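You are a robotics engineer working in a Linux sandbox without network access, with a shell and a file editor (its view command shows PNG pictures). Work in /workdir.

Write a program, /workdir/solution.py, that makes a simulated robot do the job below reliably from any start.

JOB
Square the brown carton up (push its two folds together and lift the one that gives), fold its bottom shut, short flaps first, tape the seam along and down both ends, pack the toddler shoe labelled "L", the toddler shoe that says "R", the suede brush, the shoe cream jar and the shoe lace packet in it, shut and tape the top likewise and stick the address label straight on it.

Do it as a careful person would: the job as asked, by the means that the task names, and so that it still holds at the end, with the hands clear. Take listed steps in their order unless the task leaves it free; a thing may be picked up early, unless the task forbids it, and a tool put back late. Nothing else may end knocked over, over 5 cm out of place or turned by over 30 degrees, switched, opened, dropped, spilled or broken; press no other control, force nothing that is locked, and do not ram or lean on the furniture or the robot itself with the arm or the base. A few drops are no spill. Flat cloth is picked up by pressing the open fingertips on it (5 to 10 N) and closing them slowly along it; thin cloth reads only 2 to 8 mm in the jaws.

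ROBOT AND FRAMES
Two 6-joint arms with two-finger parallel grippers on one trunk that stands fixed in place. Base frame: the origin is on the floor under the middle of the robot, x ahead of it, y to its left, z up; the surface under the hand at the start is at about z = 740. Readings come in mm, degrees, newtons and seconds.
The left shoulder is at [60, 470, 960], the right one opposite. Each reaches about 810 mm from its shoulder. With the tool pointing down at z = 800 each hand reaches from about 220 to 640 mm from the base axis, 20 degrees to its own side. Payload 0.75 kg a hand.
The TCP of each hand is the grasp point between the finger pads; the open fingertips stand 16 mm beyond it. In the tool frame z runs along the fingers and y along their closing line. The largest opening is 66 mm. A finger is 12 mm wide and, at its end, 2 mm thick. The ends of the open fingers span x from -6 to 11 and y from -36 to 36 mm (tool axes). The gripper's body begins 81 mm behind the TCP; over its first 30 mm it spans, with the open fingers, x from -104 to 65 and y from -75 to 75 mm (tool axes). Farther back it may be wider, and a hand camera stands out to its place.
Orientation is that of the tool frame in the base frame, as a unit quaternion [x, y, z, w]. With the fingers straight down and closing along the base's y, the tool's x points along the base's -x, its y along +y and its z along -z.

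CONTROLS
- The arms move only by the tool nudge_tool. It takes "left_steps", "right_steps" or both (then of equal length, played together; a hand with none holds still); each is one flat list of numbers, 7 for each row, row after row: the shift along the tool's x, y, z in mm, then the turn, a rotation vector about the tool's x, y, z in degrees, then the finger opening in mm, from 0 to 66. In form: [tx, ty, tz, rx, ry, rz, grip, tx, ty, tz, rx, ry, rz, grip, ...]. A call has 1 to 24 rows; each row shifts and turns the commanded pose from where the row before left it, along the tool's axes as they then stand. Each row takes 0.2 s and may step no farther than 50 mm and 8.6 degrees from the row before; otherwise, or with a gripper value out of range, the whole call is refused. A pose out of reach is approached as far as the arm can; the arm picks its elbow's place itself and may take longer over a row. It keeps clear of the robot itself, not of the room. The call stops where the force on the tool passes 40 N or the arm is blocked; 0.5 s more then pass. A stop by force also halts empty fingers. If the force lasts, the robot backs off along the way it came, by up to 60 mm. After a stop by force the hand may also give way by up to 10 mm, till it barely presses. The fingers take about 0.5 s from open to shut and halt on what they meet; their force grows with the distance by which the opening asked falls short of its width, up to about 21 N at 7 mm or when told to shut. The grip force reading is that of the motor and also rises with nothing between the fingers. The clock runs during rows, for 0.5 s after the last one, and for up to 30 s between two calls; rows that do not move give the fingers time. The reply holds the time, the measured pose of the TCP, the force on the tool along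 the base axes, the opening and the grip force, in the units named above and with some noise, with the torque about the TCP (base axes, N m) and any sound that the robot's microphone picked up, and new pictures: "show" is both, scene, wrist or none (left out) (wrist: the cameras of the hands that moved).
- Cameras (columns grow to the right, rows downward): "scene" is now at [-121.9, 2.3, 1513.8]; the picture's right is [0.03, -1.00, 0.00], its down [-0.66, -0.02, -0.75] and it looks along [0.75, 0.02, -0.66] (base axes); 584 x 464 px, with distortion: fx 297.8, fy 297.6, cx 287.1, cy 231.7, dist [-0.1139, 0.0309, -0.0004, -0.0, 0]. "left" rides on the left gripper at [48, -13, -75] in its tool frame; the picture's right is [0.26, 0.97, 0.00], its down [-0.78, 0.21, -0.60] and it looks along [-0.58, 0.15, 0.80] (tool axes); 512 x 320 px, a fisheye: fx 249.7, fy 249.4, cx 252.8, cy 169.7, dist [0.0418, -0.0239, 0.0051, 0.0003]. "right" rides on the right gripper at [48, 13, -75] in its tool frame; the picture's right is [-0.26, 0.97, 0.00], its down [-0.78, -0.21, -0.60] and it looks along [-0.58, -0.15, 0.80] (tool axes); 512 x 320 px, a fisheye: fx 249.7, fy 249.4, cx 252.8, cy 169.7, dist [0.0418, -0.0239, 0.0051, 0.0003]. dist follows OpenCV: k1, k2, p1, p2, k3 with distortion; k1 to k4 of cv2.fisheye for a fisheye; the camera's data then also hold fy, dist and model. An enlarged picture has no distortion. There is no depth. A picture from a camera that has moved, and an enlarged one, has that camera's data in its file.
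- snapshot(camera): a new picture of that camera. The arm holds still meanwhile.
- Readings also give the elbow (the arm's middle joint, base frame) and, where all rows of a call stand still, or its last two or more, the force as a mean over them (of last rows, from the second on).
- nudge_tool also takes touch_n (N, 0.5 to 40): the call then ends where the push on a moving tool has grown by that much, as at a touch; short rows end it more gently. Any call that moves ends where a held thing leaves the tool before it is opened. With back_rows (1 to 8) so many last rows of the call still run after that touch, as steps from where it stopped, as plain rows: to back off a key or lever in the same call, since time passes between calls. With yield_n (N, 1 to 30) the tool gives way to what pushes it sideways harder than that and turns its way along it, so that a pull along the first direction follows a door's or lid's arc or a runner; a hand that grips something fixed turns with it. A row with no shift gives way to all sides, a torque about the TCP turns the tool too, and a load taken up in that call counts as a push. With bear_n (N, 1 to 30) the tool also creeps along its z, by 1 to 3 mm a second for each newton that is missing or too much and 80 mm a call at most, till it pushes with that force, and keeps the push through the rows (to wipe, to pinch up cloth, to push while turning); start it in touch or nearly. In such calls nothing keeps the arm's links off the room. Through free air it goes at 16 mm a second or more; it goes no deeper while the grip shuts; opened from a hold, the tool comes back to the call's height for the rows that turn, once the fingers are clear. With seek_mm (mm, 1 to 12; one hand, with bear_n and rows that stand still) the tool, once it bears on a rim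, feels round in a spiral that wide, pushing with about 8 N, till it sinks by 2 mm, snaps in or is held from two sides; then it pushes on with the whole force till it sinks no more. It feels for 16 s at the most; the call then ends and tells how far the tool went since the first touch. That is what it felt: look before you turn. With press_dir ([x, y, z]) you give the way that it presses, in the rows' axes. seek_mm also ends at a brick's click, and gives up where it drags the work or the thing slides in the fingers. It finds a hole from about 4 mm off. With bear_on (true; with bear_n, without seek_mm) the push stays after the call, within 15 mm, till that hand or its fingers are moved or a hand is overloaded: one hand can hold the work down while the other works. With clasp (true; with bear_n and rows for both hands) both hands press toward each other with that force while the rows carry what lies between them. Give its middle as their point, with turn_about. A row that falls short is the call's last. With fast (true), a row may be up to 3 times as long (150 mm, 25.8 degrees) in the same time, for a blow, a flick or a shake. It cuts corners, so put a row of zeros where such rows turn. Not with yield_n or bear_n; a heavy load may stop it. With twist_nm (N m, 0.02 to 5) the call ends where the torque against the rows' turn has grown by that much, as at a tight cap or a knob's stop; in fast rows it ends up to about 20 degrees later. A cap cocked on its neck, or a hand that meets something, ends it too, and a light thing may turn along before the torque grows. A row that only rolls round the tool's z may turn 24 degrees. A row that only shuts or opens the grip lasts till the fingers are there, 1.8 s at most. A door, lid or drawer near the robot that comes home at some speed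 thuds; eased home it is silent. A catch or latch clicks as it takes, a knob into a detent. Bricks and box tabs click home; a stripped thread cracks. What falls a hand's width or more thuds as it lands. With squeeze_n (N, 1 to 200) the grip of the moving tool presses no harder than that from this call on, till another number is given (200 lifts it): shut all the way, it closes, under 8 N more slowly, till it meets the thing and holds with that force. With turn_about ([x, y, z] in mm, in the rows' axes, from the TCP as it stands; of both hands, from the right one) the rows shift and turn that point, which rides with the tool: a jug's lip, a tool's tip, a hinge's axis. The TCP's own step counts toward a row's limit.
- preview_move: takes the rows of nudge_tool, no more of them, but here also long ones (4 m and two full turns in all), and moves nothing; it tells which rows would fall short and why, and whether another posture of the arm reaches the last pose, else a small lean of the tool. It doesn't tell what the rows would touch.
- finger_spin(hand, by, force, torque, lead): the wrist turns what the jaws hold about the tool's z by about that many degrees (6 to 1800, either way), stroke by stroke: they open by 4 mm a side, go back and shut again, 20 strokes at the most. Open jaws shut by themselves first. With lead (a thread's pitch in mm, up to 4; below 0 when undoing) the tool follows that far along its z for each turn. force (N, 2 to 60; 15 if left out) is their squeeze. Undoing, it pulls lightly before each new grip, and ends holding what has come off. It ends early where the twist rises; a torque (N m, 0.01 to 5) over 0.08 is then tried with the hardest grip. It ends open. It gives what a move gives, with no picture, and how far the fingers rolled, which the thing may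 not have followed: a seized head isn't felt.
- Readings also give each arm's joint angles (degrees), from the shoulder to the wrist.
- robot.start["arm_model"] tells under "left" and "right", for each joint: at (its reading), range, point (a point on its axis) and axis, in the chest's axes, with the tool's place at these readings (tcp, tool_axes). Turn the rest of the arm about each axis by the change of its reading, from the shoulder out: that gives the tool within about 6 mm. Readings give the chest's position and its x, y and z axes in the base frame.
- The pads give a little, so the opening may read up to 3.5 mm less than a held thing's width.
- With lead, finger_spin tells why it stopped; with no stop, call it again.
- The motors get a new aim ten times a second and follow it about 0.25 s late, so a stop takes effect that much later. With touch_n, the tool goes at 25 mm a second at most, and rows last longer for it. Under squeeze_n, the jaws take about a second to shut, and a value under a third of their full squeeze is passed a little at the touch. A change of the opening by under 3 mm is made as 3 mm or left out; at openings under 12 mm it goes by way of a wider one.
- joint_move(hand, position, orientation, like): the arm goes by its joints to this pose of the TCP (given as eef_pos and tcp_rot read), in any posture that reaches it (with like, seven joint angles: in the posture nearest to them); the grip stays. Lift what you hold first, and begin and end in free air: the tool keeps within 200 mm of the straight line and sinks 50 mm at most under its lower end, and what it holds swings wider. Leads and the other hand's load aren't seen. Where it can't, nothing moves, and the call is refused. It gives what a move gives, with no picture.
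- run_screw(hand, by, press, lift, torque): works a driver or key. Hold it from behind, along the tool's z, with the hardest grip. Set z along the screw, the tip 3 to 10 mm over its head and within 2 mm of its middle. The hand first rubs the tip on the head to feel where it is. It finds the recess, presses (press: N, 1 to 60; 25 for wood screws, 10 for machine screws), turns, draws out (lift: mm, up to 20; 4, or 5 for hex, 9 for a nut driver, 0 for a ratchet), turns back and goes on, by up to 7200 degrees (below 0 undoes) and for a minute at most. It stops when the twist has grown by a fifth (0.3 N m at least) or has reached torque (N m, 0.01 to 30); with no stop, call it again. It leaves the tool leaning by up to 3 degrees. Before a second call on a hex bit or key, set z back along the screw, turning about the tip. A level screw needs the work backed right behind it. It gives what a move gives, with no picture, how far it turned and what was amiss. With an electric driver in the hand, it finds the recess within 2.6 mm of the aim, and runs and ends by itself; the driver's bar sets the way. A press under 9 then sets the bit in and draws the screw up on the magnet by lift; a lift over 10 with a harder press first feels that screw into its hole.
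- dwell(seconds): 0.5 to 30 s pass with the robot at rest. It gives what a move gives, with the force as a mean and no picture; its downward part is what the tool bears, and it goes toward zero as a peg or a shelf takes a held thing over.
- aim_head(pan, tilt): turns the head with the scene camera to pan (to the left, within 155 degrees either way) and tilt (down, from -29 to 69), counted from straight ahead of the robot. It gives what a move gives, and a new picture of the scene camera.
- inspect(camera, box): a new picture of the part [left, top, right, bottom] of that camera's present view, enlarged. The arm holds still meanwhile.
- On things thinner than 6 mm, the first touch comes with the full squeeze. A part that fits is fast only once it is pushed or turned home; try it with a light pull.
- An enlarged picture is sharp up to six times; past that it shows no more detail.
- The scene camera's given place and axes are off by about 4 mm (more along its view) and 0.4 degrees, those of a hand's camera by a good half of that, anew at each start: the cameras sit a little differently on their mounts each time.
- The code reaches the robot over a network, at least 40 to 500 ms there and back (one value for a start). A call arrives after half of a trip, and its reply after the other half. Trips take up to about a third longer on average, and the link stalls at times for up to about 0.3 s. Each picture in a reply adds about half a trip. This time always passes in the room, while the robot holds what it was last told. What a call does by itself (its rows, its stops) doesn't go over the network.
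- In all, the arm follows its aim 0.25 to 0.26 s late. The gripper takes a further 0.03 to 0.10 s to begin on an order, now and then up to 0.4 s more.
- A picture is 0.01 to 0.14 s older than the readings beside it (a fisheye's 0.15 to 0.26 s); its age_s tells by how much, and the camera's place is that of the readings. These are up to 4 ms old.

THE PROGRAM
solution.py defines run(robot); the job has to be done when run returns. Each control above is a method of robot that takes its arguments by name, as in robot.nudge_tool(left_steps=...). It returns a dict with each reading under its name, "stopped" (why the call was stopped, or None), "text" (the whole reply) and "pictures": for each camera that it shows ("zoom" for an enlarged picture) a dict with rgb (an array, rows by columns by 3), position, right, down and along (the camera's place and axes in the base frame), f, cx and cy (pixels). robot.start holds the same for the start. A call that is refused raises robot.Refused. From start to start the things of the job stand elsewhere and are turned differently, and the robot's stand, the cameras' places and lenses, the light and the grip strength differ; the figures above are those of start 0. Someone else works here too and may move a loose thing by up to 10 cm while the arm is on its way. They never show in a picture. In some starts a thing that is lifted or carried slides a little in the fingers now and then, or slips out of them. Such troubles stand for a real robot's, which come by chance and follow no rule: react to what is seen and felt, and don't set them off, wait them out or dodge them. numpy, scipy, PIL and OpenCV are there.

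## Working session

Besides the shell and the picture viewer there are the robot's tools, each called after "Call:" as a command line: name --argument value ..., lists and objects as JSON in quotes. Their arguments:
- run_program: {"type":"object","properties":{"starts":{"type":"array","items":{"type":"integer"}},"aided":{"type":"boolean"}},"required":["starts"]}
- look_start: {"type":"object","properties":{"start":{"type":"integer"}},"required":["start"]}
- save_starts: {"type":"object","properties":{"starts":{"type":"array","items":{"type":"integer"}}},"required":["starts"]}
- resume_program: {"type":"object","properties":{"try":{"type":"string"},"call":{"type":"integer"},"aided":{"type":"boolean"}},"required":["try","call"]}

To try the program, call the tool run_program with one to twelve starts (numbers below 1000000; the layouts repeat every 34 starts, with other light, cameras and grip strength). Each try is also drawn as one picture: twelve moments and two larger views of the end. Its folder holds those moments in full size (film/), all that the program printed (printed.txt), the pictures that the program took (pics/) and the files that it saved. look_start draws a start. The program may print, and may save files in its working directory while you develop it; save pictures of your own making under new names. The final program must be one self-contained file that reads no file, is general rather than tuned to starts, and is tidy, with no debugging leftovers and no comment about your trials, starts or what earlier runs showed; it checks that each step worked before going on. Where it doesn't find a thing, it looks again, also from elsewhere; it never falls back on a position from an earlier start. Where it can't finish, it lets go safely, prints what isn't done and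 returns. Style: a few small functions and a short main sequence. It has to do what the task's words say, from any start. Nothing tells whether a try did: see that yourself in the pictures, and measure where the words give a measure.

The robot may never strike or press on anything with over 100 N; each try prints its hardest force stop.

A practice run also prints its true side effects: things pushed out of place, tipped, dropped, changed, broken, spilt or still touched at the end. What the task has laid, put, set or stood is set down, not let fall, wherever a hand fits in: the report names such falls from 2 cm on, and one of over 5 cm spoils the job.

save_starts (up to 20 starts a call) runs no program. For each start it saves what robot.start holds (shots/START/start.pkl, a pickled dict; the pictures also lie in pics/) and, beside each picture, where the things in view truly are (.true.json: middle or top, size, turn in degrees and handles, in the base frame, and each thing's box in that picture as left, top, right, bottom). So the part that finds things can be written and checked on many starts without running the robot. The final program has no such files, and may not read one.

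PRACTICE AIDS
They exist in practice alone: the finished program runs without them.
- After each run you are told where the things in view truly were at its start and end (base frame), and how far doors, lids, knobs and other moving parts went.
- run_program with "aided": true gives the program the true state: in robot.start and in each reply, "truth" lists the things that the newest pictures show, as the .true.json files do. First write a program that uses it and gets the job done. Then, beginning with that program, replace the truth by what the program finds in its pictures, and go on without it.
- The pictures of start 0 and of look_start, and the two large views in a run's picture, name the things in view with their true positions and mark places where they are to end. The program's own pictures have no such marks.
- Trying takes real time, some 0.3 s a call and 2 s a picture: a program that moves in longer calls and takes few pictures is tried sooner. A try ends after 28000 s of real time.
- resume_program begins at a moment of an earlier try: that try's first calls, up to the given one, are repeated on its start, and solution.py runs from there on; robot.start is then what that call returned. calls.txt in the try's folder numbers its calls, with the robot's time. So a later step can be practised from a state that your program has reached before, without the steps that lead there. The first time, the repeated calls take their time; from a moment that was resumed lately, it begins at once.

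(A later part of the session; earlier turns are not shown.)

```bash
cd /workdir && cat src/g_fold.py
```

```text
# ---------------------------------------------------------------- squaring the carton and standing it up

def both(poses):
    return {hand: poses(side) for hand, side in SIDE.items()}


def on_flat(flat, side, h):
    tip = at(flat, (0, 180 * side - 85, 11 + h))
    return point(tip, bearing(tip - shoulder(side)), 80)


def slide_flat(rig, flat, goal):
    """Draws the flat carton over the table under two fingertips."""
    way = densely([flat, goal], 2 + int(gap(flat, goal) / 30))
    for hand, side in SIDE.items():
        rig.go(hand, [on_flat(flat, side, 70)] + [on_flat(f, side, 0) for f in way], grip=0)
    rig.move(**both(lambda s: on_flat(flat, s, 15)))
    rig.settle(*SIDE)
    rig.move(speed=45, rest=1, **{hand: [arm.pushing(on_flat(f, arm.side, 0), -5 * UP) for f in way] for hand, arm in rig.arms.items()})
    rig.move(**both(lambda s: on_flat(goal, s, 90)))


def at_left_fold(flat, out=0):
    return flat @ point((-10, 121 + out, -1), -90, 62, -90)


def at_right_fold(flat, a, out=0):
    return flat @ point((-10, -119 - 170 * cos(a) - out, max(172 * sin(a) - 4, 7)), 90 - 40 * sin(a), 74 - 19 * sin(a), 90 - 40 * sin(a))


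def on_tube(flat, side, y, h=0):
    return flat @ (point((0, y, 177 + h), -60, 64) if side > 0 else point((0, y, 177 + h), 60, 54, -90))


def lift_fold(rig, flat, force):
    """Pushes the two folds together and lifts the right one till the walls stand."""
    left, right, inward = rig.left, rig.right, flat[:3, 1]
    angles = [0, 4, 8, 12, 16] + list(range(24, 81, 8))
    rig.go('left', [raised(at_left_fold(flat, 9), 80), at_left_fold(flat)], grip=0)
    rig.go('right', [raised(at_right_fold(flat, 0, 10), 80)] + [at_right_fold(flat, a) for a in angles], grip=0)
    rig.move(left=raised(at_left_fold(flat, 9), 20), right=raised(at_right_fold(flat, 0, 10), 15))
    rig.settle(*SIDE)
    rig.move(left=at_left_fold(flat, 9), right=at_right_fold(flat, 0, 10), speed=40)
    rig.move(left=at_left_fold(flat), right=at_right_fold(flat, 0), speed=25)
    squeeze = inward * np.interp(angles, (10, 24, 48), (force, 6, 2))[:, None]
    stop = [left.pushing(at_left_fold(flat), -f - 2 * UP) for f in squeeze]
    arc = [right.pushing(at_right_fold(flat, a), f) for a, f in zip(angles, squeeze)]
    for k in range(5):
        rig.move(left=stop[k], right=arc[k], speed=30, rest=1)
    rig.move(left=stop[5:], right=arc[5:], speed=70, rest=1)


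def press_square(rig, flat):
    """The left hand comes down on the tube and draws its top over till the corners are square."""
    rig.move(left=[raised(at_left_fold(flat, 30), 40), raised(at_left_fold(flat, 70), 150), flat @ point((0, 150, 240), -75, 62, -45),
                   on_tube(flat, 1, -20, 40)])
    rig.settle('left')
    press = [rig.left.pushing(on_tube(flat, 1, y), -force * UP) for y, force in ((-20, 12), (20, 12), (18, 20))]
    rig.move(left=press[0], speed=40)
    rig.move(left=press[1:], right=[at_right_fold(flat, 88), at_right_fold(flat, 88, 50)], speed=50)


def lying_short(flat, side):
    """The way of a fingertip that folds a short bottom flap of the lying tube."""
    tips = [(at(LYING, on_flap(90 * side, a, np.interp(a, (30, 105), (66, 56)), -25 * side, 6)), a) for a in range(-15, 106, 10)]
    arc = [flat @ point(tip, -side * np.interp(a, (0, 105), (70, 42)), 27) for tip, a in tips]
    return [shifted(arc[0], flat[:3, 1] * 50 * side + UP * 30)] + arc


def fold_lying(rig, flat, hand):
    way = lying_short(flat, SIDE[hand])
    rig.go(hand, way, grip=0)
    rig.move(**{hand: way[1]})
    rig.settle(hand)
    rig.move(speed=45, rest=1, **{hand: way[2:]})
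    rig.settle(hand, tries=1)
    rig.move(**{hand: [way[8], way[3], shifted(way[2], flat[:3, 1] * 100 * SIDE[hand] + UP * 140)]})


def change_hands(rig, flat):
    """The right hand takes over holding the tube down."""
    rig.go('right', [on_tube(flat, -1, -130, 80), on_tube(flat, -1, -66)], grip=0)
    rig.move(right=on_tube(flat, -1, -68, 22))
    rig.settle('right')
    rig.move(right=rig.right.pushing(on_tube(flat, -1, -66), -20 * UP), speed=40)
    rig.move(left=[on_tube(flat, 1, 20, 40), shifted(on_tube(flat, 1, 180, 60), -80 * flat[:3, 0])])


PINCH = point((86.75, -20, 95), -90, 65)


def raising(flat, goal):
    """The carton's poses from lying to standing on its top flaps, a little over the goal."""
    way = []
    for s in np.linspace(0, 1, 13):
        tipped = blend(flat, goal, s ** 1.5) @ turn(LEFT, -90 * max(0, 1 - 1.2 * s))
        lowest = at(tipped, shell((-88.5, -123, -ON_FLAPS), (88.5, 123, 0), 999))[:, 2].min()
        way.append(raised(tipped, TABLE + min(200 * s, 20) - lowest))
    return way


def stand_up(rig, flat, goal):
    """Pinches the upper long flap and stands the tube on its top flaps, bottom up."""
    way = [t @ PINCH for t in raising(flat, goal)]
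    before = raised(back(way[0], 58), 5)
    rig.go('left', [shifted(back(before, 12), flat[:3, 1] * 100 + UP * 110), before] + way, grip=40)
    rig.move(left=before)
    rig.settle('left')
    rig.move(left=way[0])
    rig.settle('left')
    expect(1 < rig.jaws('left', 0) < 8, 'the long flap is not in the fingers')
    rig.move(left=way[1:], speed=100)
    rig.settle('left')
    rig.move(left=raised(goal, -4) @ PINCH, speed=40, rest=2)
    rig.jaws('left', 30)
    rig.move(left=[back(rig.left.aim, 80), shifted(back(rig.left.aim, 80), vec(0, 150, 30))])


# ---------------------------------------------------------------- shutting the flaps that point up

def on_short(work, wall, a):
    return work @ point(on_flap(wall, a, np.interp(a, (60, 140), (62, 50)), 20 if wall == FAR else -20), 0, 68)


def start_shorts(rig, work):
    """Pushes both fresh short flaps in at once, so that the carton stays where it is."""
    def finger(side, a):
        return work @ (point(on_flap(NEAR, a, 62), -95, 50, 180) if side > 0 else point(on_flap(FAR, a, 62, 20), 0, np.interp(a, (0, 60), (58, 68))))
    angles = range(-16, 65, 10)
    for hand, side in SIDE.items():
        rig.go(hand, [raised(finger(side, -20), 60)] + [finger(side, a) for a in angles], grip=0)
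    rig.move(**both(lambda s: finger(s, -20)))
    rig.settle(*SIDE)
    rig.move(speed=40, rest=3, **both(lambda s: [finger(s, a) for a in angles]))
    rig.move(left=[back(finger(1, 40), 50), shifted(back(finger(1, 40), 70), work[:3, 0] * 150)], speed=120)


def sink_shorts(rig, work, far, near):
    """Folds the short flaps from these angles on to well past level, so that they spring back less."""
    for wall, start in ((FAR, far), (NEAR, near)):
        arc = [on_short(work, wall, a) for a in np.linspace(start, 126, 11)]
        if gap(rig.right.aim, work) > 250:
            rig.go('right', [shifted(back(arc[0], 45), -40 * work[:3, 0])] + arc, grip=0)
        if gap(rig.right.aim, arc[0]) > 15:
            rig.move(right=[back(arc[0], 35), arc[0]])
            rig.settle('right')
        rig.move(right=arc, speed=50, rest=12)
        rig.move(right=[back(on_short(work, wall, 100), 30), back(on_short(work, wall, 60), 65)], speed=90)
    rig.move(right=shifted(back(rig.right.aim, 30), -90 * work[:3, 0]))


def wedge(work, s, h, lean=0):
    return work @ move_by(-15, s, 47 + h) @ turn(AHEAD, -lean) @ point((0, 0, 0), 180, 75)


def on_long_edge(work, side, a, press=14):
    """A finger's flank on the edge of a long flap."""
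    tip = on_flap(90 - 90 * side, a, 86.4, 82 if side < 0 else 45, 2) + UP * (8 - press)
    lean = (25, np.interp(a, (15, 55, 95), (10, 24, 40))) if side < 0 else (190, np.interp(a, (15, 90), (10, 22)), 180)
    return back(work @ point(tip, *lean), -20)


def fold_right_long(rig, work):
    """The left hand's open fingers hold both short flaps down till the right long flap is over them."""
    edge = lambda a, press=14: on_long_edge(work, -1, a, press)
    way = [wedge(work, 90, 150, 30), wedge(work, 10, 60, 14), wedge(work, 0, 15)]
    rig.go('right', [raised(back(edge(0), 90), 50), edge(0, -15)] + [edge(a) for a in range(0, 96, 10)], grip=0)
    rig.go('left', way + [wedge(work, 0, -35)], grip=66)
    rig.move(left=way)
    rig.settle('left')
    rig.move(left=wedge(work, 0, -34), speed=35)
    rig.move(right=edge(0, -15))
    rig.settle('right')
    rig.move(right=[edge(a) for a in (0, 5, 10, 15, 22, 30, 38, 45)], speed=35)
    rig.jaws('left', 20)
    rig.move(left=way[::-1] + [shifted(way[0], work[:3, 0] * 200)])
    rig.move(right=[edge(a) for a in range(55, 96, 10)], speed=45, rest=5)
    rig.move(right=[edge(70, -10), edge(50, -30)])


def fold_left_long(rig, work):
    """Folds the left long flap down beside the right one; the left hand stays on both."""
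    hold = lambda a, h=0: work @ point(on_flap(180, a, 58, 45) + UP * h, 25, 45)
    edge = lambda a, press=14: on_long_edge(work, 1, a, press)
    rig.go('left', [raised(back(edge(0), 90), 50), edge(0, -15)] + [edge(a) for a in range(0, 91, 10)], grip=0)
    rig.move(right=[raised(rig.right.aim, 25), hold(40, 45)])
    rig.move(left=edge(0, -15), right=hold(40, 15))
    rig.settle(*SIDE)
    rig.move(right=[hold(a) for a in range(40, 91, 10)] + [hold(90, -10)], speed=45)
    rig.move(left=[edge(a) for a in (0, 5, 10, 15, 22, 30, 38, 45, 60, 75, 90)], speed=35, rest=1)
    away = back(raised(rig.right.aim, 40), 60)
    rig.move(right=[away, shifted(away, vec(-20, -120, 20))])


def turned(work, goal, a):
    """The line between the two hands, on the way of turning the carton over."""
    middle = blend(work, pose((*goal[:2, 3], work[2, 3]), goal[:3, :3]), np.interp(a, (20, 140), (0, 1)))
    return raised(middle, np.interp(a, (0, 12, 40, 140, 168, 180), (0, 45, 72, 72, 30, -9)) - 28)


def clasp(work, goal, side, a, out=0):
    if side < 0:
        return turned(work, goal, a) @ point((-88.5 - out, 0, 12), 0, 28)
    return turned(work, goal, a) @ turn(AHEAD, a) @ point((88.5 + out, 0, 0), 180, np.interp(a, (0, 90, 180), (17, 0, -13)), 180)


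def turn_over(rig, work, goal):
    """The open left hand rolls the carton over, against the right fingertips as a pivot."""
    hands = lambda a, out, h=0: both(lambda s: raised(clasp(work, goal, s, a, out), h))
    angles = [0, 4, 8, 12] + list(range(20, 165, 10)) + [168, 174, 180]
    for hand, side in SIDE.items():
        rig.go(hand, [hands(0, 50, 130)[hand], hands(0, 25)[hand]] + [hands(a, 0)[hand] for a in angles], grip=66 * (side > 0))
    rig.move(**hands(0, 20))
    rig.settle(*SIDE)
    rig.move(speed=25, rest=1, **hands(0, -12))
    rig.move(speed=70, spin=30, **both(lambda s: [clasp(work, goal, s, a, -12) for a in angles[1:]]))
    rig.move(speed=30, rest=1, **hands(180, -12, -20))
    rig.move(speed=40, **hands(180, 25, -16))
    rig.move(**hands(180, 60, 160))
```

```bash
cd /workdir && cat dev/t.py dev/hook.py dev/until.py tools/mk.py
```

```text
# ---- truth stand-ins
NAMES = {'toddler shoe': 'shoe', 'suede brush': 'brush', 'shoe cream jar': 'jar', 'shoe lace packet': 'packet'}
def ipose(t, a=0, h=0): return spot(*t['centre'][:2], t['yaw'] + a, h)
def one(name):
    t = truth(name, True)
    return t[0] if t else None
def true_things(g):
    g.call('aim_head', pan=0, tilt=52)
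    goods = [(NAMES[t['name']], ipose(t)) for t in g.robot.seen if t['name'] in NAMES and t['foot_top_z'][0] < 742.5]
    g.blocks['goods'] = [thing_box(*x) for x in goods]; g.goods = goods
    if one('red tape gun') and one('red tape gun')['centre'][2] < 772:
        g.gun = ipose(one('red tape gun'), 0, 29); g.blocks['gun'] = [box(g.gun, (-153, -27, -29), (-20, -3, 18)), box(g.gun, (-20, -63, -29), (153, 63, 26))]
    if one('address label'):
        g.label = ipose(one('address label'), 90, 75); g.blocks['feeder'] = [box(g.label, (-57, -45, -75), (90, 45, 3))]
def zoom_carton(g, frame, tag, half=210):
    g.zoom(frame[:3, 3], half); g.robot.trace[-1]['tag'] = tag; g.robot.trace[-1]['guess'] = frame; g.robot.trace[-1]['rig'] = (g.head_mount, {h: (a.zero, a.shift, a.mount, a.joints, a.width) for h, a in g.arms.items()})
    if not one('brown carton') and not one('brown carton inside'): g.call('aim_head', pan=0, tilt=52)
    flaps_log(tag)
def true_flat(g, guess, tag, h=80):
    zoom_carton(g, raised(guess, h), tag, 250)
    t = one('brown carton')
    if t: return ipose(t, 90)
    t = one('brown carton inside')
    return spot(*t['top'][:2], t['yaw'] + 90) @ move_by(45) if t else guess
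def true_work(g, guess, tag):
    zoom_carton(g, guess, tag)
    t = one('brown carton') or one('brown carton inside')
    if not t: return guess
    yaw = yaw_of(guess) + wrap(t['yaw'] + 90 - yaw_of(guess), 180); h = guess[2, 3] - TABLE
    return spot(*t['centre'][:2], yaw, h) @ move_by(86.7) if t['name'] == 'brown carton' else spot(*t['top'][:2], yaw, h)
def fp(t): return '(%d %d %d)' % (t[0, 3], t[1, 3], round(yaw_of(t)))
def note(g, frame, upper, lower): g.blocks['carton'] = panels(frame, upper, lower)
def survey(g):
    g.blocks['unknown'] = [box(pose(), (200, -700, 700), (900, 700, 815)), box(pose(), (620, -450, 700), (900, 450, 1040))]
    g.park('left', 'right')
    g.overview = View(g.call('aim_head', pan=0, tilt=52)['pictures']['scene'])
    pickle.dump(g.robot.seen, open('truth.pkl', 'wb'))
    g.flat = survey_flat(g, find_flat(g)); r = abs(g.debug[1]); del g.debug
    t = true_flat(g, g.flat, 'flat', 0); log('flat', fp(g.flat), fp(t), 'res %.2f %d' % (np.median(r), len(r)))
    g.zoom(vec(540, 330, 760), 300); g.zoom(vec(480, -370, 780), 280)
    true_things(g); del g.blocks['unknown']
    v = g.overview; v.hide(corners([flat_box(g.flat)])); B = find_placard(v); v.hidden[:] = 0
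    g.blocks['placard'] = [box(B, (0, -215, 0), (140, 215, 300))]; g.blocks['carton'] = [flat_box(g.flat)]
    g.high = best_place(work_places(ON_FLAPS, (375, 5)), lambda w: shutting_eases(g, w))
    g.goal = choose_flat_place(g, g.flat, g.high); log('placard', fp(B), 'high', fp(g.high), 'flat goal', fp(g.goal))
def st_slide(g):
    if g.goal is not g.flat and gap(g.goal, g.flat) > 0:
        slide_flat(g, g.flat, g.goal); g.flat = true_flat(g, g.goal, 'flat', 0); log('slid', fp(g.flat), fp(g.goal)); g.blocks['carton'] = [flat_box(g.flat)]
def st_square(g):
    global SHOW
    SHOW = True; lift_fold(g, g.flat, FORCE); SHOW = False
    g.flat = true_flat(g, g.flat, 'lifted'); press_square(g, g.flat); g.flat = true_flat(g, g.flat, 'held'); say('left')
    note(g, g.flat @ LYING, flaps(), flaps())
def st_shorts(g):
    fold_lying(g, g.flat, 'right'); g.flat = true_flat(g, g.flat, 'right short'); note(g, g.flat @ LYING, flaps(far=50), flaps())
    change_hands(g, g.flat); say('right'); fold_lying(g, g.flat, 'left')
    g.move(right=[raised(g.right.aim, 60), shifted(g.right.aim, UP * 100 - g.flat[:3, 1] * 160)])
    g.flat = true_flat(g, g.flat, 'both shorts'); note(g, g.flat @ LYING, flaps(far=50, near=50), flaps())
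def st_stand(g):
    stand_up(g, g.flat, g.high); g.high = true_work(g, g.high, 'stood'); note(g, g.high, flaps(far=50, near=50), flaps())
def shut(g, name, lower, far, near):
    W = getattr(g, name)
    sink_shorts(g, W, far, near); W = true_work(g, W, 'sunk'); note(g, W, flaps(far=70, near=70), lower)
    fold_right_long(g, W); W = true_work(g, W, 'right long'); note(g, W, flaps(50, 85, 0, 85), lower)
    fold_left_long(g, W); W = true_work(g, W, 'shut'); note(g, W, SHUT, lower); say('left'); setattr(g, name, W)
def st_bottom(g): shut(g, 'high', flaps(), 36, 36)
def taping(g, W):
    true_things(g); home = g.gun; del g.blocks['gun']
    take_gun(g, home, W); hold = on_gun()
    def rel():
        g.zoom(at(g.right.tcp @ inv(hold), (40, 0, 0)), 170); g.robot.trace[-1]['tag'] = 'gun'
        t = one('red tape gun')
        if not t: return vec(0, 0, 0)
        I = inv(g.right.tcp @ inv(hold)); c, h = at(I, t['centre']), at(I, t['handles'][0])
        nose = c + 1.5 * (c - h + (-94, -17, 0)); log('   gun', g.right.width, c, nose); return nose
    hold = on_gun(GUN_LEAN + rel()[2] / 3.3)
    log('   heard', roll_tape(g, W, hold)); rel()
    put_gun(g, home, W, hold); g.park('right'); true_things(g); log('   gun back', fp(home), fp(g.gun))
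    return true_work(g, W, 'taped')
def st_tape1(g): g.high = taping(g, g.high); note(g, g.high, SHUT, flaps())
def st_flip(g):
    goal = best_place(work_places(UPRIGHT, g.high[:2, 3]), lambda w: turning_eases(g, g.high, w))
    turn_over(g, g.high, goal); g.low = true_work(g, goal, 'flipped'); log('flip', fp(goal), fp(g.low)); note(g, g.low, flaps(), SHUT); g.park('right')
def st_pack(g):
    slots = list(SLOTS)
    for _ in range(12):
        if not slots: break
        g.park('left'); g.zoom(vec(540, 330, 760), 300); true_things(g); g.low = true_work(g, g.low, 'packing'); note(g, g.low, flaps(), SHUT)
        options = []
        for kind, place in g.goods:
            slot = next((s for s in slots if s[0] == kind), None)
            if not slot or gap(place, g.low) < 110: continue
            g.blocks['goods'] = [thing_box(*x) for x in g.goods if x[1] is not place]
            options.append((plan_grasp(g, kind, place, slot[2]), slot, place))
        (merit, turned_place, lean, off), slot, place = max(options, key=lambda o: (min(o[0][0], 4), -SLOTS.index(o[1])))
        kind = slot[0]; log('  ', kind, fp(place), 'merit %.0f' % merit, lean, [(o[1][0], int(o[0][0])) for o in options])
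        g.blocks['goods'] = [thing_box(*x) for x in g.goods if x[1] is not place]
        if merit < 0:
            (merit, *_), slot, place = min(options, key=lambda o: size(o[2][:2, 3] - shoulder(1)[:2])); log('   rake', slot[0], fp(place))
            rake(g, slot[0], place); continue
        hand = turned_place @ grasp(kind, lean, off)
        g.go('left', densely([raised(hand, 70), hand]), grip=66); g.move(left=raised(hand, 55)); g.settle('left'); g.snap('left'); g.robot.trace[-1]['tag'] = kind
        width = pick(g, kind, hand); g.left.cargo = at(inv(grasp(kind, lean, off)), corners([thing_box(kind, pose())], 40))
        way = lowering(g.low, kind, *slot[1:], lean, off); place_in(g, way, width); g.left.cargo = np.zeros((0, 3)); slots.remove(slot)
        e = [e for e in g.robot.trace[-4:-1]][-2]; raw = e['r']['left_eef_pos']; log('   width', width, 'z off', raw[2] - arm_frames(1, e['q']['left'])[-1][2, 3])
    g.park('left'); g.low = true_work(g, g.low, 'packed'); g.call('aim_head', pan=0, tilt=52)
    log('   in box', [(NAMES[t['name']], at(inv(g.low), t['centre']).round(), t['tilt']) for t in g.robot.seen if t['name'] in NAMES]); g.blocks['goods'] = []
def st_top(g):
    start_shorts(g, g.low); shut(g, 'low', SHUT, 64, 19)
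def st_tape2(g): g.low = taping(g, g.low); note(g, g.low, SHUT, SHUT)
def st_label(g):
    true_things(g); take_label(g, g.label, g.low); g.zoom(g.right.tcp[:3, 3], 120); lay_label(g, g.low @ ON_LID); g.park('left', 'right'); W = true_work(g, g.low, 'labelled')
    t = one('address label'); log('   label', t and (at(inv(W), t['centre']), wrap(t['yaw'] - yaw_of(W), 90), t['tilt'], t['foot_top_z']))
STAGES = dict(survey=survey, slide=st_slide, square=st_square, shorts=st_shorts, stand=st_stand, bottom=st_bottom, tape1=st_tape1, flip=st_flip, pack=st_pack, top=st_top, tape2=st_tape2, label=st_label)
def dev_main(g):
    names = list(STAGES)
    for name in names[names.index(FROM) + 1 if FROM else 0:names.index(UNTIL) + 1]:
        STAGES[name](g); mark(name)
FORCE = 16


# ================================================================ DEV HOOK
import pickle, time, traceback, sys
np.set_printoptions(precision=1, suppress=True, linewidth=220)
T0 = time.time()
SHOW = False


def log(*a):
    with open('log.txt', 'a') as f:
        print(*a, file=f)


class Spy:
    def __init__(s, robot, calls):
        s.robot, s.start, s.Refused, s.calls, s.trace, s.last, s.seen = robot, robot.start, robot.Refused, calls, [], robot.start, robot.start.get('truth', [])

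    def __getattr__(s, name):
        def f(**kw):
            if SHOW and name == 'nudge_tool' and 'show' not in kw: kw['show'] = 'scene'
            try:
                r = getattr(s.robot, name)(**kw)
            except s.Refused as e:
                log('   REFUSED', name, e); raise
            s.calls += 1; s.reply = r
            if 'left_eef_pos' in r: s.last = r
            if r.get('truth'): s.seen = r['truth']
            fr = [x.name for x in traceback.extract_stack()[:-1] if x.name not in ('call', '<module>', 'run', 'dev_run', '<lambda>')][-4:]
            s.trace.append(dict(n=s.calls, name=name, at=fr, kw=kw if name == 'inspect' or name == 'snapshot' else None, aim={h: a.aim for h, a in G.arms.items()}, q={h: a.q for h, a in G.arms.items()},
                                r={k: v for k, v in r.items() if k not in ('pictures',)}, pics={c: {k: v for k, v in p.items() if k != 'rgb'} for c, p in (r.get('pictures') or {}).items()}))
            if r.get('stopped'): log(f'   #{s.calls} STOP', fr, r['stopped'][:150])
            return r
        return f


def truth(word, exact=False):
    return [t for t in G.robot.seen if (word == t['name'] if exact else word in t['name'])]


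def say(hand, tag=''):
    a = G.arms[hand]; t = a.tcp
    log(f'  #{G.robot.calls} {tag} {hand[0]}', np.round(t[:3, 3]).astype(int), 'off', t[:3, 3] - a.aim[:3, 3], 'dq', a.joints - a.q, 'w', a.width, 'q', np.round(a.joints).astype(int))


def flaps_log(tag=''):
    def one(t):
        n = t['name'][13:].replace(' flap', '').replace('back', 'K').replace('front', 'F').replace('left', 'L').replace('right', 'R').replace(' bottom', 'b').replace(' top', 't').replace(' wall', 'w')
        return f"{n}={t['now']:.0f}" if 'now' in t else f"{n}{[int(x) for x in t.get('centre', t.get('top'))]} y{t['yaw']:.0f} t{t.get('tilt')}"
    log('     T', tag, ' '.join(sorted(one(t) for t in truth('carton') if not (abs(t.get('now', 9)) < 1 and 'top' in t['name']))))


STATES = {}


def mark(name):
    G.call('dwell', seconds=0.5) if 'left_eef_pos' not in getattr(G.robot, 'reply', G.robot.start) else 0
    def plain(o):
        if type(o).__name__ in CLASSES: return ('__obj__', type(o).__name__, plain(o.__dict__))
        if isinstance(o, dict): return {k: plain(v) for k, v in o.items() if k not in ('robot', 'left', 'right') or isinstance(v, Arm) and 'blocks' not in o}
        if isinstance(o, list): return [plain(v) for v in o]
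        if isinstance(o, np.ndarray) and o.size > 20000: return ('__zeros__', o.shape)
        return o
    STATES[name] = (G.robot.calls, pickle.dumps(plain(G.__dict__)))
    pickle.dump(STATES, open('states.pkl', 'wb'))
    log('==', name, 'call', G.robot.calls, 't', G.robot.last['time_s'], 'real %d cpu %d' % (time.time() - T0, time.process_time()))


CLASSES = ('Arm', 'View', 'Carton')


def revive(o):
    if isinstance(o, tuple) and o and isinstance(o[0], str) and o[0] == '__obj__':
        x = object.__new__(globals()[o[1]]); x.__dict__.update(revive(o[2])); return x
    if isinstance(o, tuple) and o and isinstance(o[0], str) and o[0] == '__zeros__': return np.zeros(o[1], np.uint8)
    return {k: revive(v) for k, v in o.items()} if isinstance(o, dict) else o


def run(robot):
    global G
    G = Rig(Spy(robot, STATE[0] if STATE else 0))
    if STATE:
        G.__dict__.update(revive(pickle.loads(STATE[1]))); G.left, G.right = G.arms.values()
    try:
        dev_main(G)
    except Exception as e:
        log('FAIL', repr(e), [(f.name, f.lineno) for f in traceback.extract_tb(e.__traceback__)][1:])
    finally:
        try: mark('end')
        finally: pickle.dump(G.robot.trace, open('trace.pkl', 'wb'))
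UNTIL = 'bottom'
"""mk.py exp.py [run[_start] mark]: build solution.py from src/ + dev/hook.py + experiment; mk.py final: src/ alone"""
import sys,pickle,glob,os
src=''.join(open(p).read() for p in sorted(glob.glob('/workdir/src/*.py')))
if sys.argv[1]!='final':
    st=None; name=None
    if len(sys.argv)>2:
        r=sys.argv[2].split('_'); d=glob.glob('/workdir/runs/%03d_%s'%(int(r[0]),'start'+r[1] if len(r)>1 else '*'))[0]
        name=sys.argv[3]; st=pickle.load(open(d+'/states.pkl','rb'))[name]; print(os.path.basename(d),'call',st[0])
    src+=open('/workdir/dev/hook.py').read()+'\n'+''.join(open('/workdir/dev/'+p).read() for p in sys.argv[1].split(','))+'\nFROM = %r\nSTATE = %r\n'%(name,st)
compile(src,'s','exec')
open('/workdir/solution.py','w').write(src)
```

```bash
cd /workdir && cat src/h_tape.py src/i_pack.py src/j_plan.py
```

```text
# ---------------------------------------------------------------- the tape gun

GUN_HIGH, ROLLER, GUN_LEAN = 29, vec(142, -51.5, -1), 55
GUN_POINTS = np.vstack([prism(circle(36, 7.5, 55), -25, 25), prism(circle(*ROLLER[:2], 11), -28, 28), shell((-153, -25, -19), (-27, -5, 17))])
FAR_END = [(-152, -38, -4), (-65, -38, -4), (-65, -14, -4)]
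FAR_CORNER = [(-140, -8, 4), (-136, 20, 10), (-98, 18, 14)]
FIRST_HALF = [(-96, -2, 14), (-50, -2, 15), (-15, -2, 16)]
SECOND_HALF = [(30, -2, 18), (110, -2, 20), (128, 0, 30)]
NEAR_END = [(146, 6, 45), (144, -10, 74), (118, -14, 76), (116, -28, 73), (114, -39, 70)]
CUT = [(146, -38, 62), (168, -10, 42), (150, 60, 15), (60, 70, 10)]
OVER_FAR_END = (-152, 40, 4)


def on_gun(lean=GUN_LEAN):
    """The hand on the handle, in the gun's frame."""
    return point((-45 + 12 * cos(lean), -15, -1 - 12 * sin(lean)), 0, lean, 180)


def gun_at(work, s, h, tilt):
    """The gun with its roller s along the seam and h over it, its nose tilted from straight down toward the far end."""
    return work @ move_by(0, s, LID + h) @ turn(AHEAD, -tilt) @ turn(UP, 180) @ turn(LEFT, 90) @ pose(-ROLLER)


def gun_ways(gun, work, yaw):
    """The gun's poses as it is tipped up on its nose, turning by yaw, and then as it is carried to the seam."""
    nose, tipping = vec(148, -52, -GUN_HIGH), []
    for a in np.linspace(0, 56, 15):
        level = turn(UP, yaw * min(a / 16, 1)) @ gun
        tipped = level @ turn(LEFT, a)
        tipping.append(shifted(tipped, at(gun, nose) + level[:3, 0] * 230 * (cos(a) - 1) - at(tipped, nose)))
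    end = gun_at(work, *OVER_FAR_END)
    return tipping, [raised(tipping[-1], 25), raised(blend(tipping[-1], end, 0.5), 35), end]


def plan_gun(rig, gun, work):
    def merit(yaw):
        tipping, carrying = gun_ways(gun, work, yaw)
        return min(ease(rig, 'right', tipping[::2] + densely(carrying), 22, on_gun(), GUN_POINTS), 14) + yaw / 20
    return gun_ways(gun, work, max(range(0, -51, -10), key=merit))


def take_gun(rig, gun, work):
    """Takes the handle from behind and tips the gun up on its nose before lifting it, so that it does not pivot in the fingers."""
    tipping, carrying = ([t @ on_gun() for t in way] for way in plan_gun(rig, gun, work))
    rig.go('right', [raised(back(tipping[0], 40), 60)] + tipping + densely(carrying), grip=50)
    rig.move(right=raised(back(tipping[0], 40), 10))
    rig.settle('right')
    rig.move(right=tipping[0], speed=60)
    rig.settle('right')
    expect(17 < rig.jaws('right', 0) < 27, 'the handle of the tape gun is not in the fingers')
    rig.move(right=tipping, speed=80, spin=25)
    rig.right.burden = vec(*at(inv(on_gun()), (25, 0, -4)), 4)
    rig.move(right=carrying, speed=100, spin=30)
    rig.settle('right')


def put_gun(rig, gun, work, hold):
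    tipping, carrying = ([t @ hold for t in way] for way in plan_gun(rig, gun, work))
    rig.move(right=[raised(carrying[2], 40), carrying[1], carrying[0]], speed=120, spin=35)
    rig.settle('right')
    rig.move(right=tipping[-1], speed=50)
    rig.right.burden = np.zeros(4)
    rig.move(right=tipping[::-1], speed=80, spin=25, rest=1)
    rig.jaws('right', 45)
    rig.move(right=[raised(back(tipping[0], 40), 10), raised(back(tipping[0], 40), 100)])


def roll_tape(rig, work, hold):
    """Rolls the tape up the far end, along the seam and down the near end, and tears it off over the blade."""
    def roll(keys, speed=30):
        rig.heard.clear()
        rig.move(right=[gun_at(work, *key) @ hold for key in keys], speed=speed, spin=20, rest=1)
        return ' '.join(rig.heard)
    beside = lambda h: work @ point((55, -10, LID + h), 185, 30, 180)
    roll(FAR_END[:1], 80)
    rig.settle('right')
    roll(FAR_END[1:2])
    heard = [roll(FAR_END[2:])]
    roll(FAR_CORNER)
    heard += [roll(FIRST_HALF)]
    rig.move(left=[raised(rig.left.aim, 35), beside(25)])
    rig.move(left=beside(-14), speed=40)
    heard += [roll(SECOND_HALF), roll(NEAR_END), roll(CUT, 70)]
    rig.move(left=[beside(40), shifted(beside(120), 140 * work[:3, 0])])
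    return heard


# ---------------------------------------------------------------- packing

GOODS = {'shoe': (130, 56, 44), 'brush': (95, 34, 28), 'jar': (52, 52, 38), 'packet': (75, 40, 22)}
SLOTS = [('shoe', 36, -46), ('shoe', -36, -46), ('brush', -54, 68), ('jar', 0, 56), ('packet', 53, 66)]


def thing_box(kind, place):
    length, width, height = GOODS[kind]
    return box(place, (-length / 2, -width / 2, 0), (length / 2, width / 2, height))


def grasp(kind, lean, off):
    """The hand on a thing, off before its middle, leaning back along its length."""
    return point((off, 0, 16 if kind == 'shoe' else 7), 0, 90 - lean)


def plan_grasp(rig, kind, place, s):
    """The best way to take the thing for a slot at s along the seam: (merit, pose of the thing, lean, off)."""
    best, off = (14, -22) if s < 0 else (0, 0 if kind == 'jar' else 14)
    def merit(way):
        hand = way[0] @ grasp(kind, way[1], off)
        return min(ease(rig, 'left', [hand, raised(hand, 35), raised(hand, 70)], 66, least=-6), 14) - abs(way[1] - best) * 0.4
    turns = range(0, 360, 20) if kind == 'jar' else (0, 180)
    way = max(((place @ turn(UP, a), lean) for a in turns for lean in range(best - 15, best + 16, 5)), key=merit)
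    return merit(way), *way, off


def lowering(work, kind, t, s, lean, off):
    """The hand's way down into the carton; it is tilted so that its body stays in the middle of the opening."""
    tilt, best = -0.46 * t, 14 if s < 0 else 0
    rim = GOODS[kind][1] / 2 * abs(sin(tilt)) + GOODS[kind][0] / 2.5 * abs(sin(lean - best))
    hand = lambda share, h, lean: work @ move_by(t * share, s * share, h) @ turn(LEFT, tilt * share) @ turn(UP, -90) @ grasp(kind, lean, off)
    return [hand(0.3, 165, best + 10), hand(1, 48 + rim, best), hand(1, -27 + rim, best), hand(1, -47 + rim, best)]


def pick(rig, kind, hand):
    rig.move(left=hand, speed=80)
    rig.settle('left')
    width = rig.jaws('left', 0)
    expect(GOODS[kind][1] * 0.6 < width < GOODS[kind][1] + 6, f'the {kind} is not in the fingers')
    rig.move(left=raised(hand, 70))
    return width


def place_in(rig, way, width):
    rig.go('left', densely(way))
    rig.move(left=way[1], speed=100)
    rig.settle('left')
    expect(rig.left.width > width - 8, 'it slipped out of the fingers')
    rig.move(left=way[2], speed=100)
    rig.settle('left')
    rig.move(left=way[3], speed=40, rest=1)
    rig.jaws('left', min(width + 12, 66))
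    rig.move(left=way[1::-1], speed=120)


def rake(rig, kind, place, pull=110):
    """Draws a thing that lies too far off toward the left shoulder, with the open fingers behind it."""
    length, width, height = GOODS[kind]
    az = bearing(place[:3, 3] - shoulder(1))
    out = turn(UP, az)[:3, 0]
    tip = place[:3, 3] + out * (length / 2 * abs(out @ place[:3, 0]) + width / 2 * abs(out @ place[:3, 1]) + 22) + UP * 8
    behind = lambda el: point(tip + out * 0.6 * height * cos(el) / sin(el), az, el)
    el = next((el for el in range(80, 20, -3) if room(1, [behind(el), raised(behind(el), 80)]) > 14), None)
    expect(el, f'the {kind} is out of reach')
    end = point(tip - out * pull, az, min(el + 26, 82))
    rig.go('left', [raised(behind(el), 80), behind(el), end], grip=50)
    rig.move(left=raised(behind(el), 45))
    rig.settle('left')
    rig.move(left=[behind(el), end], speed=70)
    rig.move(left=[shifted(end, out * 8 + UP * 10), raised(end, 130)])


# ---------------------------------------------------------------- the address label

LABEL_HIGH = 75
ON_LID = move_by(-44, -35, LID) @ turn(UP, -90)


def on_label(h=0, dx=0, pitch=8):
    """The fingers on the corner of the label's near end, in the label's frame."""
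    return move_by(dx - 37, -17, h) @ turn(LEFT, pitch) @ point((0, 0, 0), 45, 0, 90)


def take_label(rig, label, work):
    hand = label @ point((-37, -17, 0), 45, 8, 90)
    way = [shifted(hand, -25 * label[:3, 0] + 6 * UP), shifted(hand, -50 * label[:3, 0] + 60 * UP), raised(hand, 120), work @ ON_LID @ on_label(80, 8, 10)]
    rig.go('right', [raised(back(hand, 60), 90), back(hand, 50), hand] + densely(way), grip=26)
    rig.move(right=back(hand, 50))
    rig.settle('right')
    rig.move(right=hand, speed=50)
    rig.settle('right')
    rig.jaws('right', 0)
    rig.move(right=way[0], speed=25)
    rig.move(right=way[1:], speed=90)


def lay_label(rig, goal):
    """Lowers the label's drooping end on the lid, pins it, draws the fingers out from under the other end and dabs it down."""
    dab = lambda x, y, h: goal @ point((x, y, h), -35, 68)
    rig.move(right=goal @ on_label(62, 8, 10))
    rig.settle('right')
    rig.move(right=[goal @ on_label(*key) for key in ((44, 8, 10), (25, 3, 12), (8, 0, 14))], speed=30)
    rig.go('left', [dab(25, 0, 90), dab(25, 0, 0), dab(-45, 0, 0)], grip=0)
    rig.move(left=dab(25, 0, 15))
    rig.settle('left')
    rig.move(left=rig.left.pushing(dab(25, 0, 0), -12 * UP), speed=30, rest=1)
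    rig.jaws('right', 14)
    aside = shifted(goal @ on_label(12, 0, 14), -45 * goal[:3, 1])
    rig.move(right=aside, speed=30)
    rig.move(right=shifted(aside, 90 * UP - 60 * goal[:3, 1]))
    for x in (48, 0, -25, -48):
        rig.move(left=[raised(rig.left.aim, 22), dab(x, 0, 15), rig.left.pushing(dab(x, 0, 0), -10 * UP)], speed=60, rest=2)
    rig.move(left=dab(-48, 0, 120))


# ---------------------------------------------------------------- where to work

def clear_of_things(rig, points):
    return distance(points, [STAND] + sum((boxes for name, boxes in rig.blocks.items() if name != 'carton'), []))


def ease(rig, hand, path, width=0, hold=pose(), cargo=(), least=0):
    """The least room that this way of the hand, or of the cargo it holds, has to joint limits (degrees) and to things (mm)."""
    points = np.vstack([at(hold, hand_points(width)), np.reshape(cargo, (-1, 3))])
    return min(room(SIDE[hand], [t @ hold for t in path]), clear_of_things(rig, np.vstack([at(t, points) for t in path])) - least)


def shutting_eases(rig, work):
    """The room for each of the tightest moves that shut and tape the carton where it stands."""
    yield clear_of_things(rig, corners(panels(work, flaps(), flaps(-8, -8, -8, -8)), 25)) - 12
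    for keys in (NEAR_END + CUT, [OVER_FAR_END] + FAR_END + FIRST_HALF):
        yield ease(rig, 'right', [gun_at(work, *key) for key in keys], 22, on_gun(), GUN_POINTS, -4)
    yield ease(rig, 'right', [on_short(work, wall, a) for wall in (FAR, NEAR) for a in (20, 126)])
    for hand, side in SIDE.items():
        yield ease(rig, hand, [on_long_edge(work, side, a) for a in (0, 45, 90)])


def turning_eases(rig, high, low):
    for hand, side in SIDE.items():
        way = [raised(clasp(high, low, side, a, 25 * (a % 180 == 0)), -20 * (a == 180)) for a in range(0, 181, 20)]
        yield ease(rig, hand, way, 66 * (side > 0))
    yield from shutting_eases(rig, low)


def lying_eases(rig, flat, work):
    """The room for each of the moves that square the flat carton and stand it up at the place."""
    yield clear_of_things(rig, corners([flat_box(flat), box(flat, (-137, -124, 0), (137, 124, 177))], 25)) - 5
    yield ease(rig, 'left', [raised(at_left_fold(flat, 9), 20), at_left_fold(flat, 9)], least=-16)
    yield ease(rig, 'right', [at_right_fold(flat, a, 10 * (a == 0)) for a in range(0, 89, 22)], least=-12)
    for hand, side in SIDE.items():
        yield ease(rig, hand, lying_short(flat, side)[::3] + lying_short(flat, side)[-1:])
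        yield ease(rig, hand, [on_tube(flat, side, 20 if side > 0 else -66)])
    way = raising(flat, work)
    yield ease(rig, 'left', way, 0, PINCH, shell((-88, -123, -137), (88, 123, 0), 45))


def best_place(places, eases):
    """The place whose least ease, less its cost, is greatest; places are (cost, pose)."""
    best, top = None, -np.inf
    for cost, place in sorted(places, key=lambda p: p[0]):
        merit = 15 - cost
        for value in eases(place) if merit > top else ():
            merit = min(merit, value - cost)
            if merit <= top:
                break
        if merit > top:
            best, top = place, merit
    return best


def work_places(height, usual):
    return [(abs(x - usual[0]) / 15 + abs(y - usual[1]) / 30 + abs(yaw - 62) / 3, spot(x, y, yaw, height))
            for x, y, yaw in product(range(345, 416, 10), range(-55, 126, 15), range(46, 71, 4))]


def choose_flat_place(rig, flat, work):
    """Where to square the carton: where it lies if there is room enough."""
    places = [(0, flat)] + [(9 + abs(x - 400) / 40 + abs(dy) / 30 + abs(yaw - yaw_of(flat)) / 10, spot(x, flat[1, 3] + dy, yaw))
                            for x, dy, yaw in product(range(355, 481, 15), range(-60, 31, 15), range(-10, 21, 5))]
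    return best_place(places, lambda place: lying_eases(rig, place, work))
```

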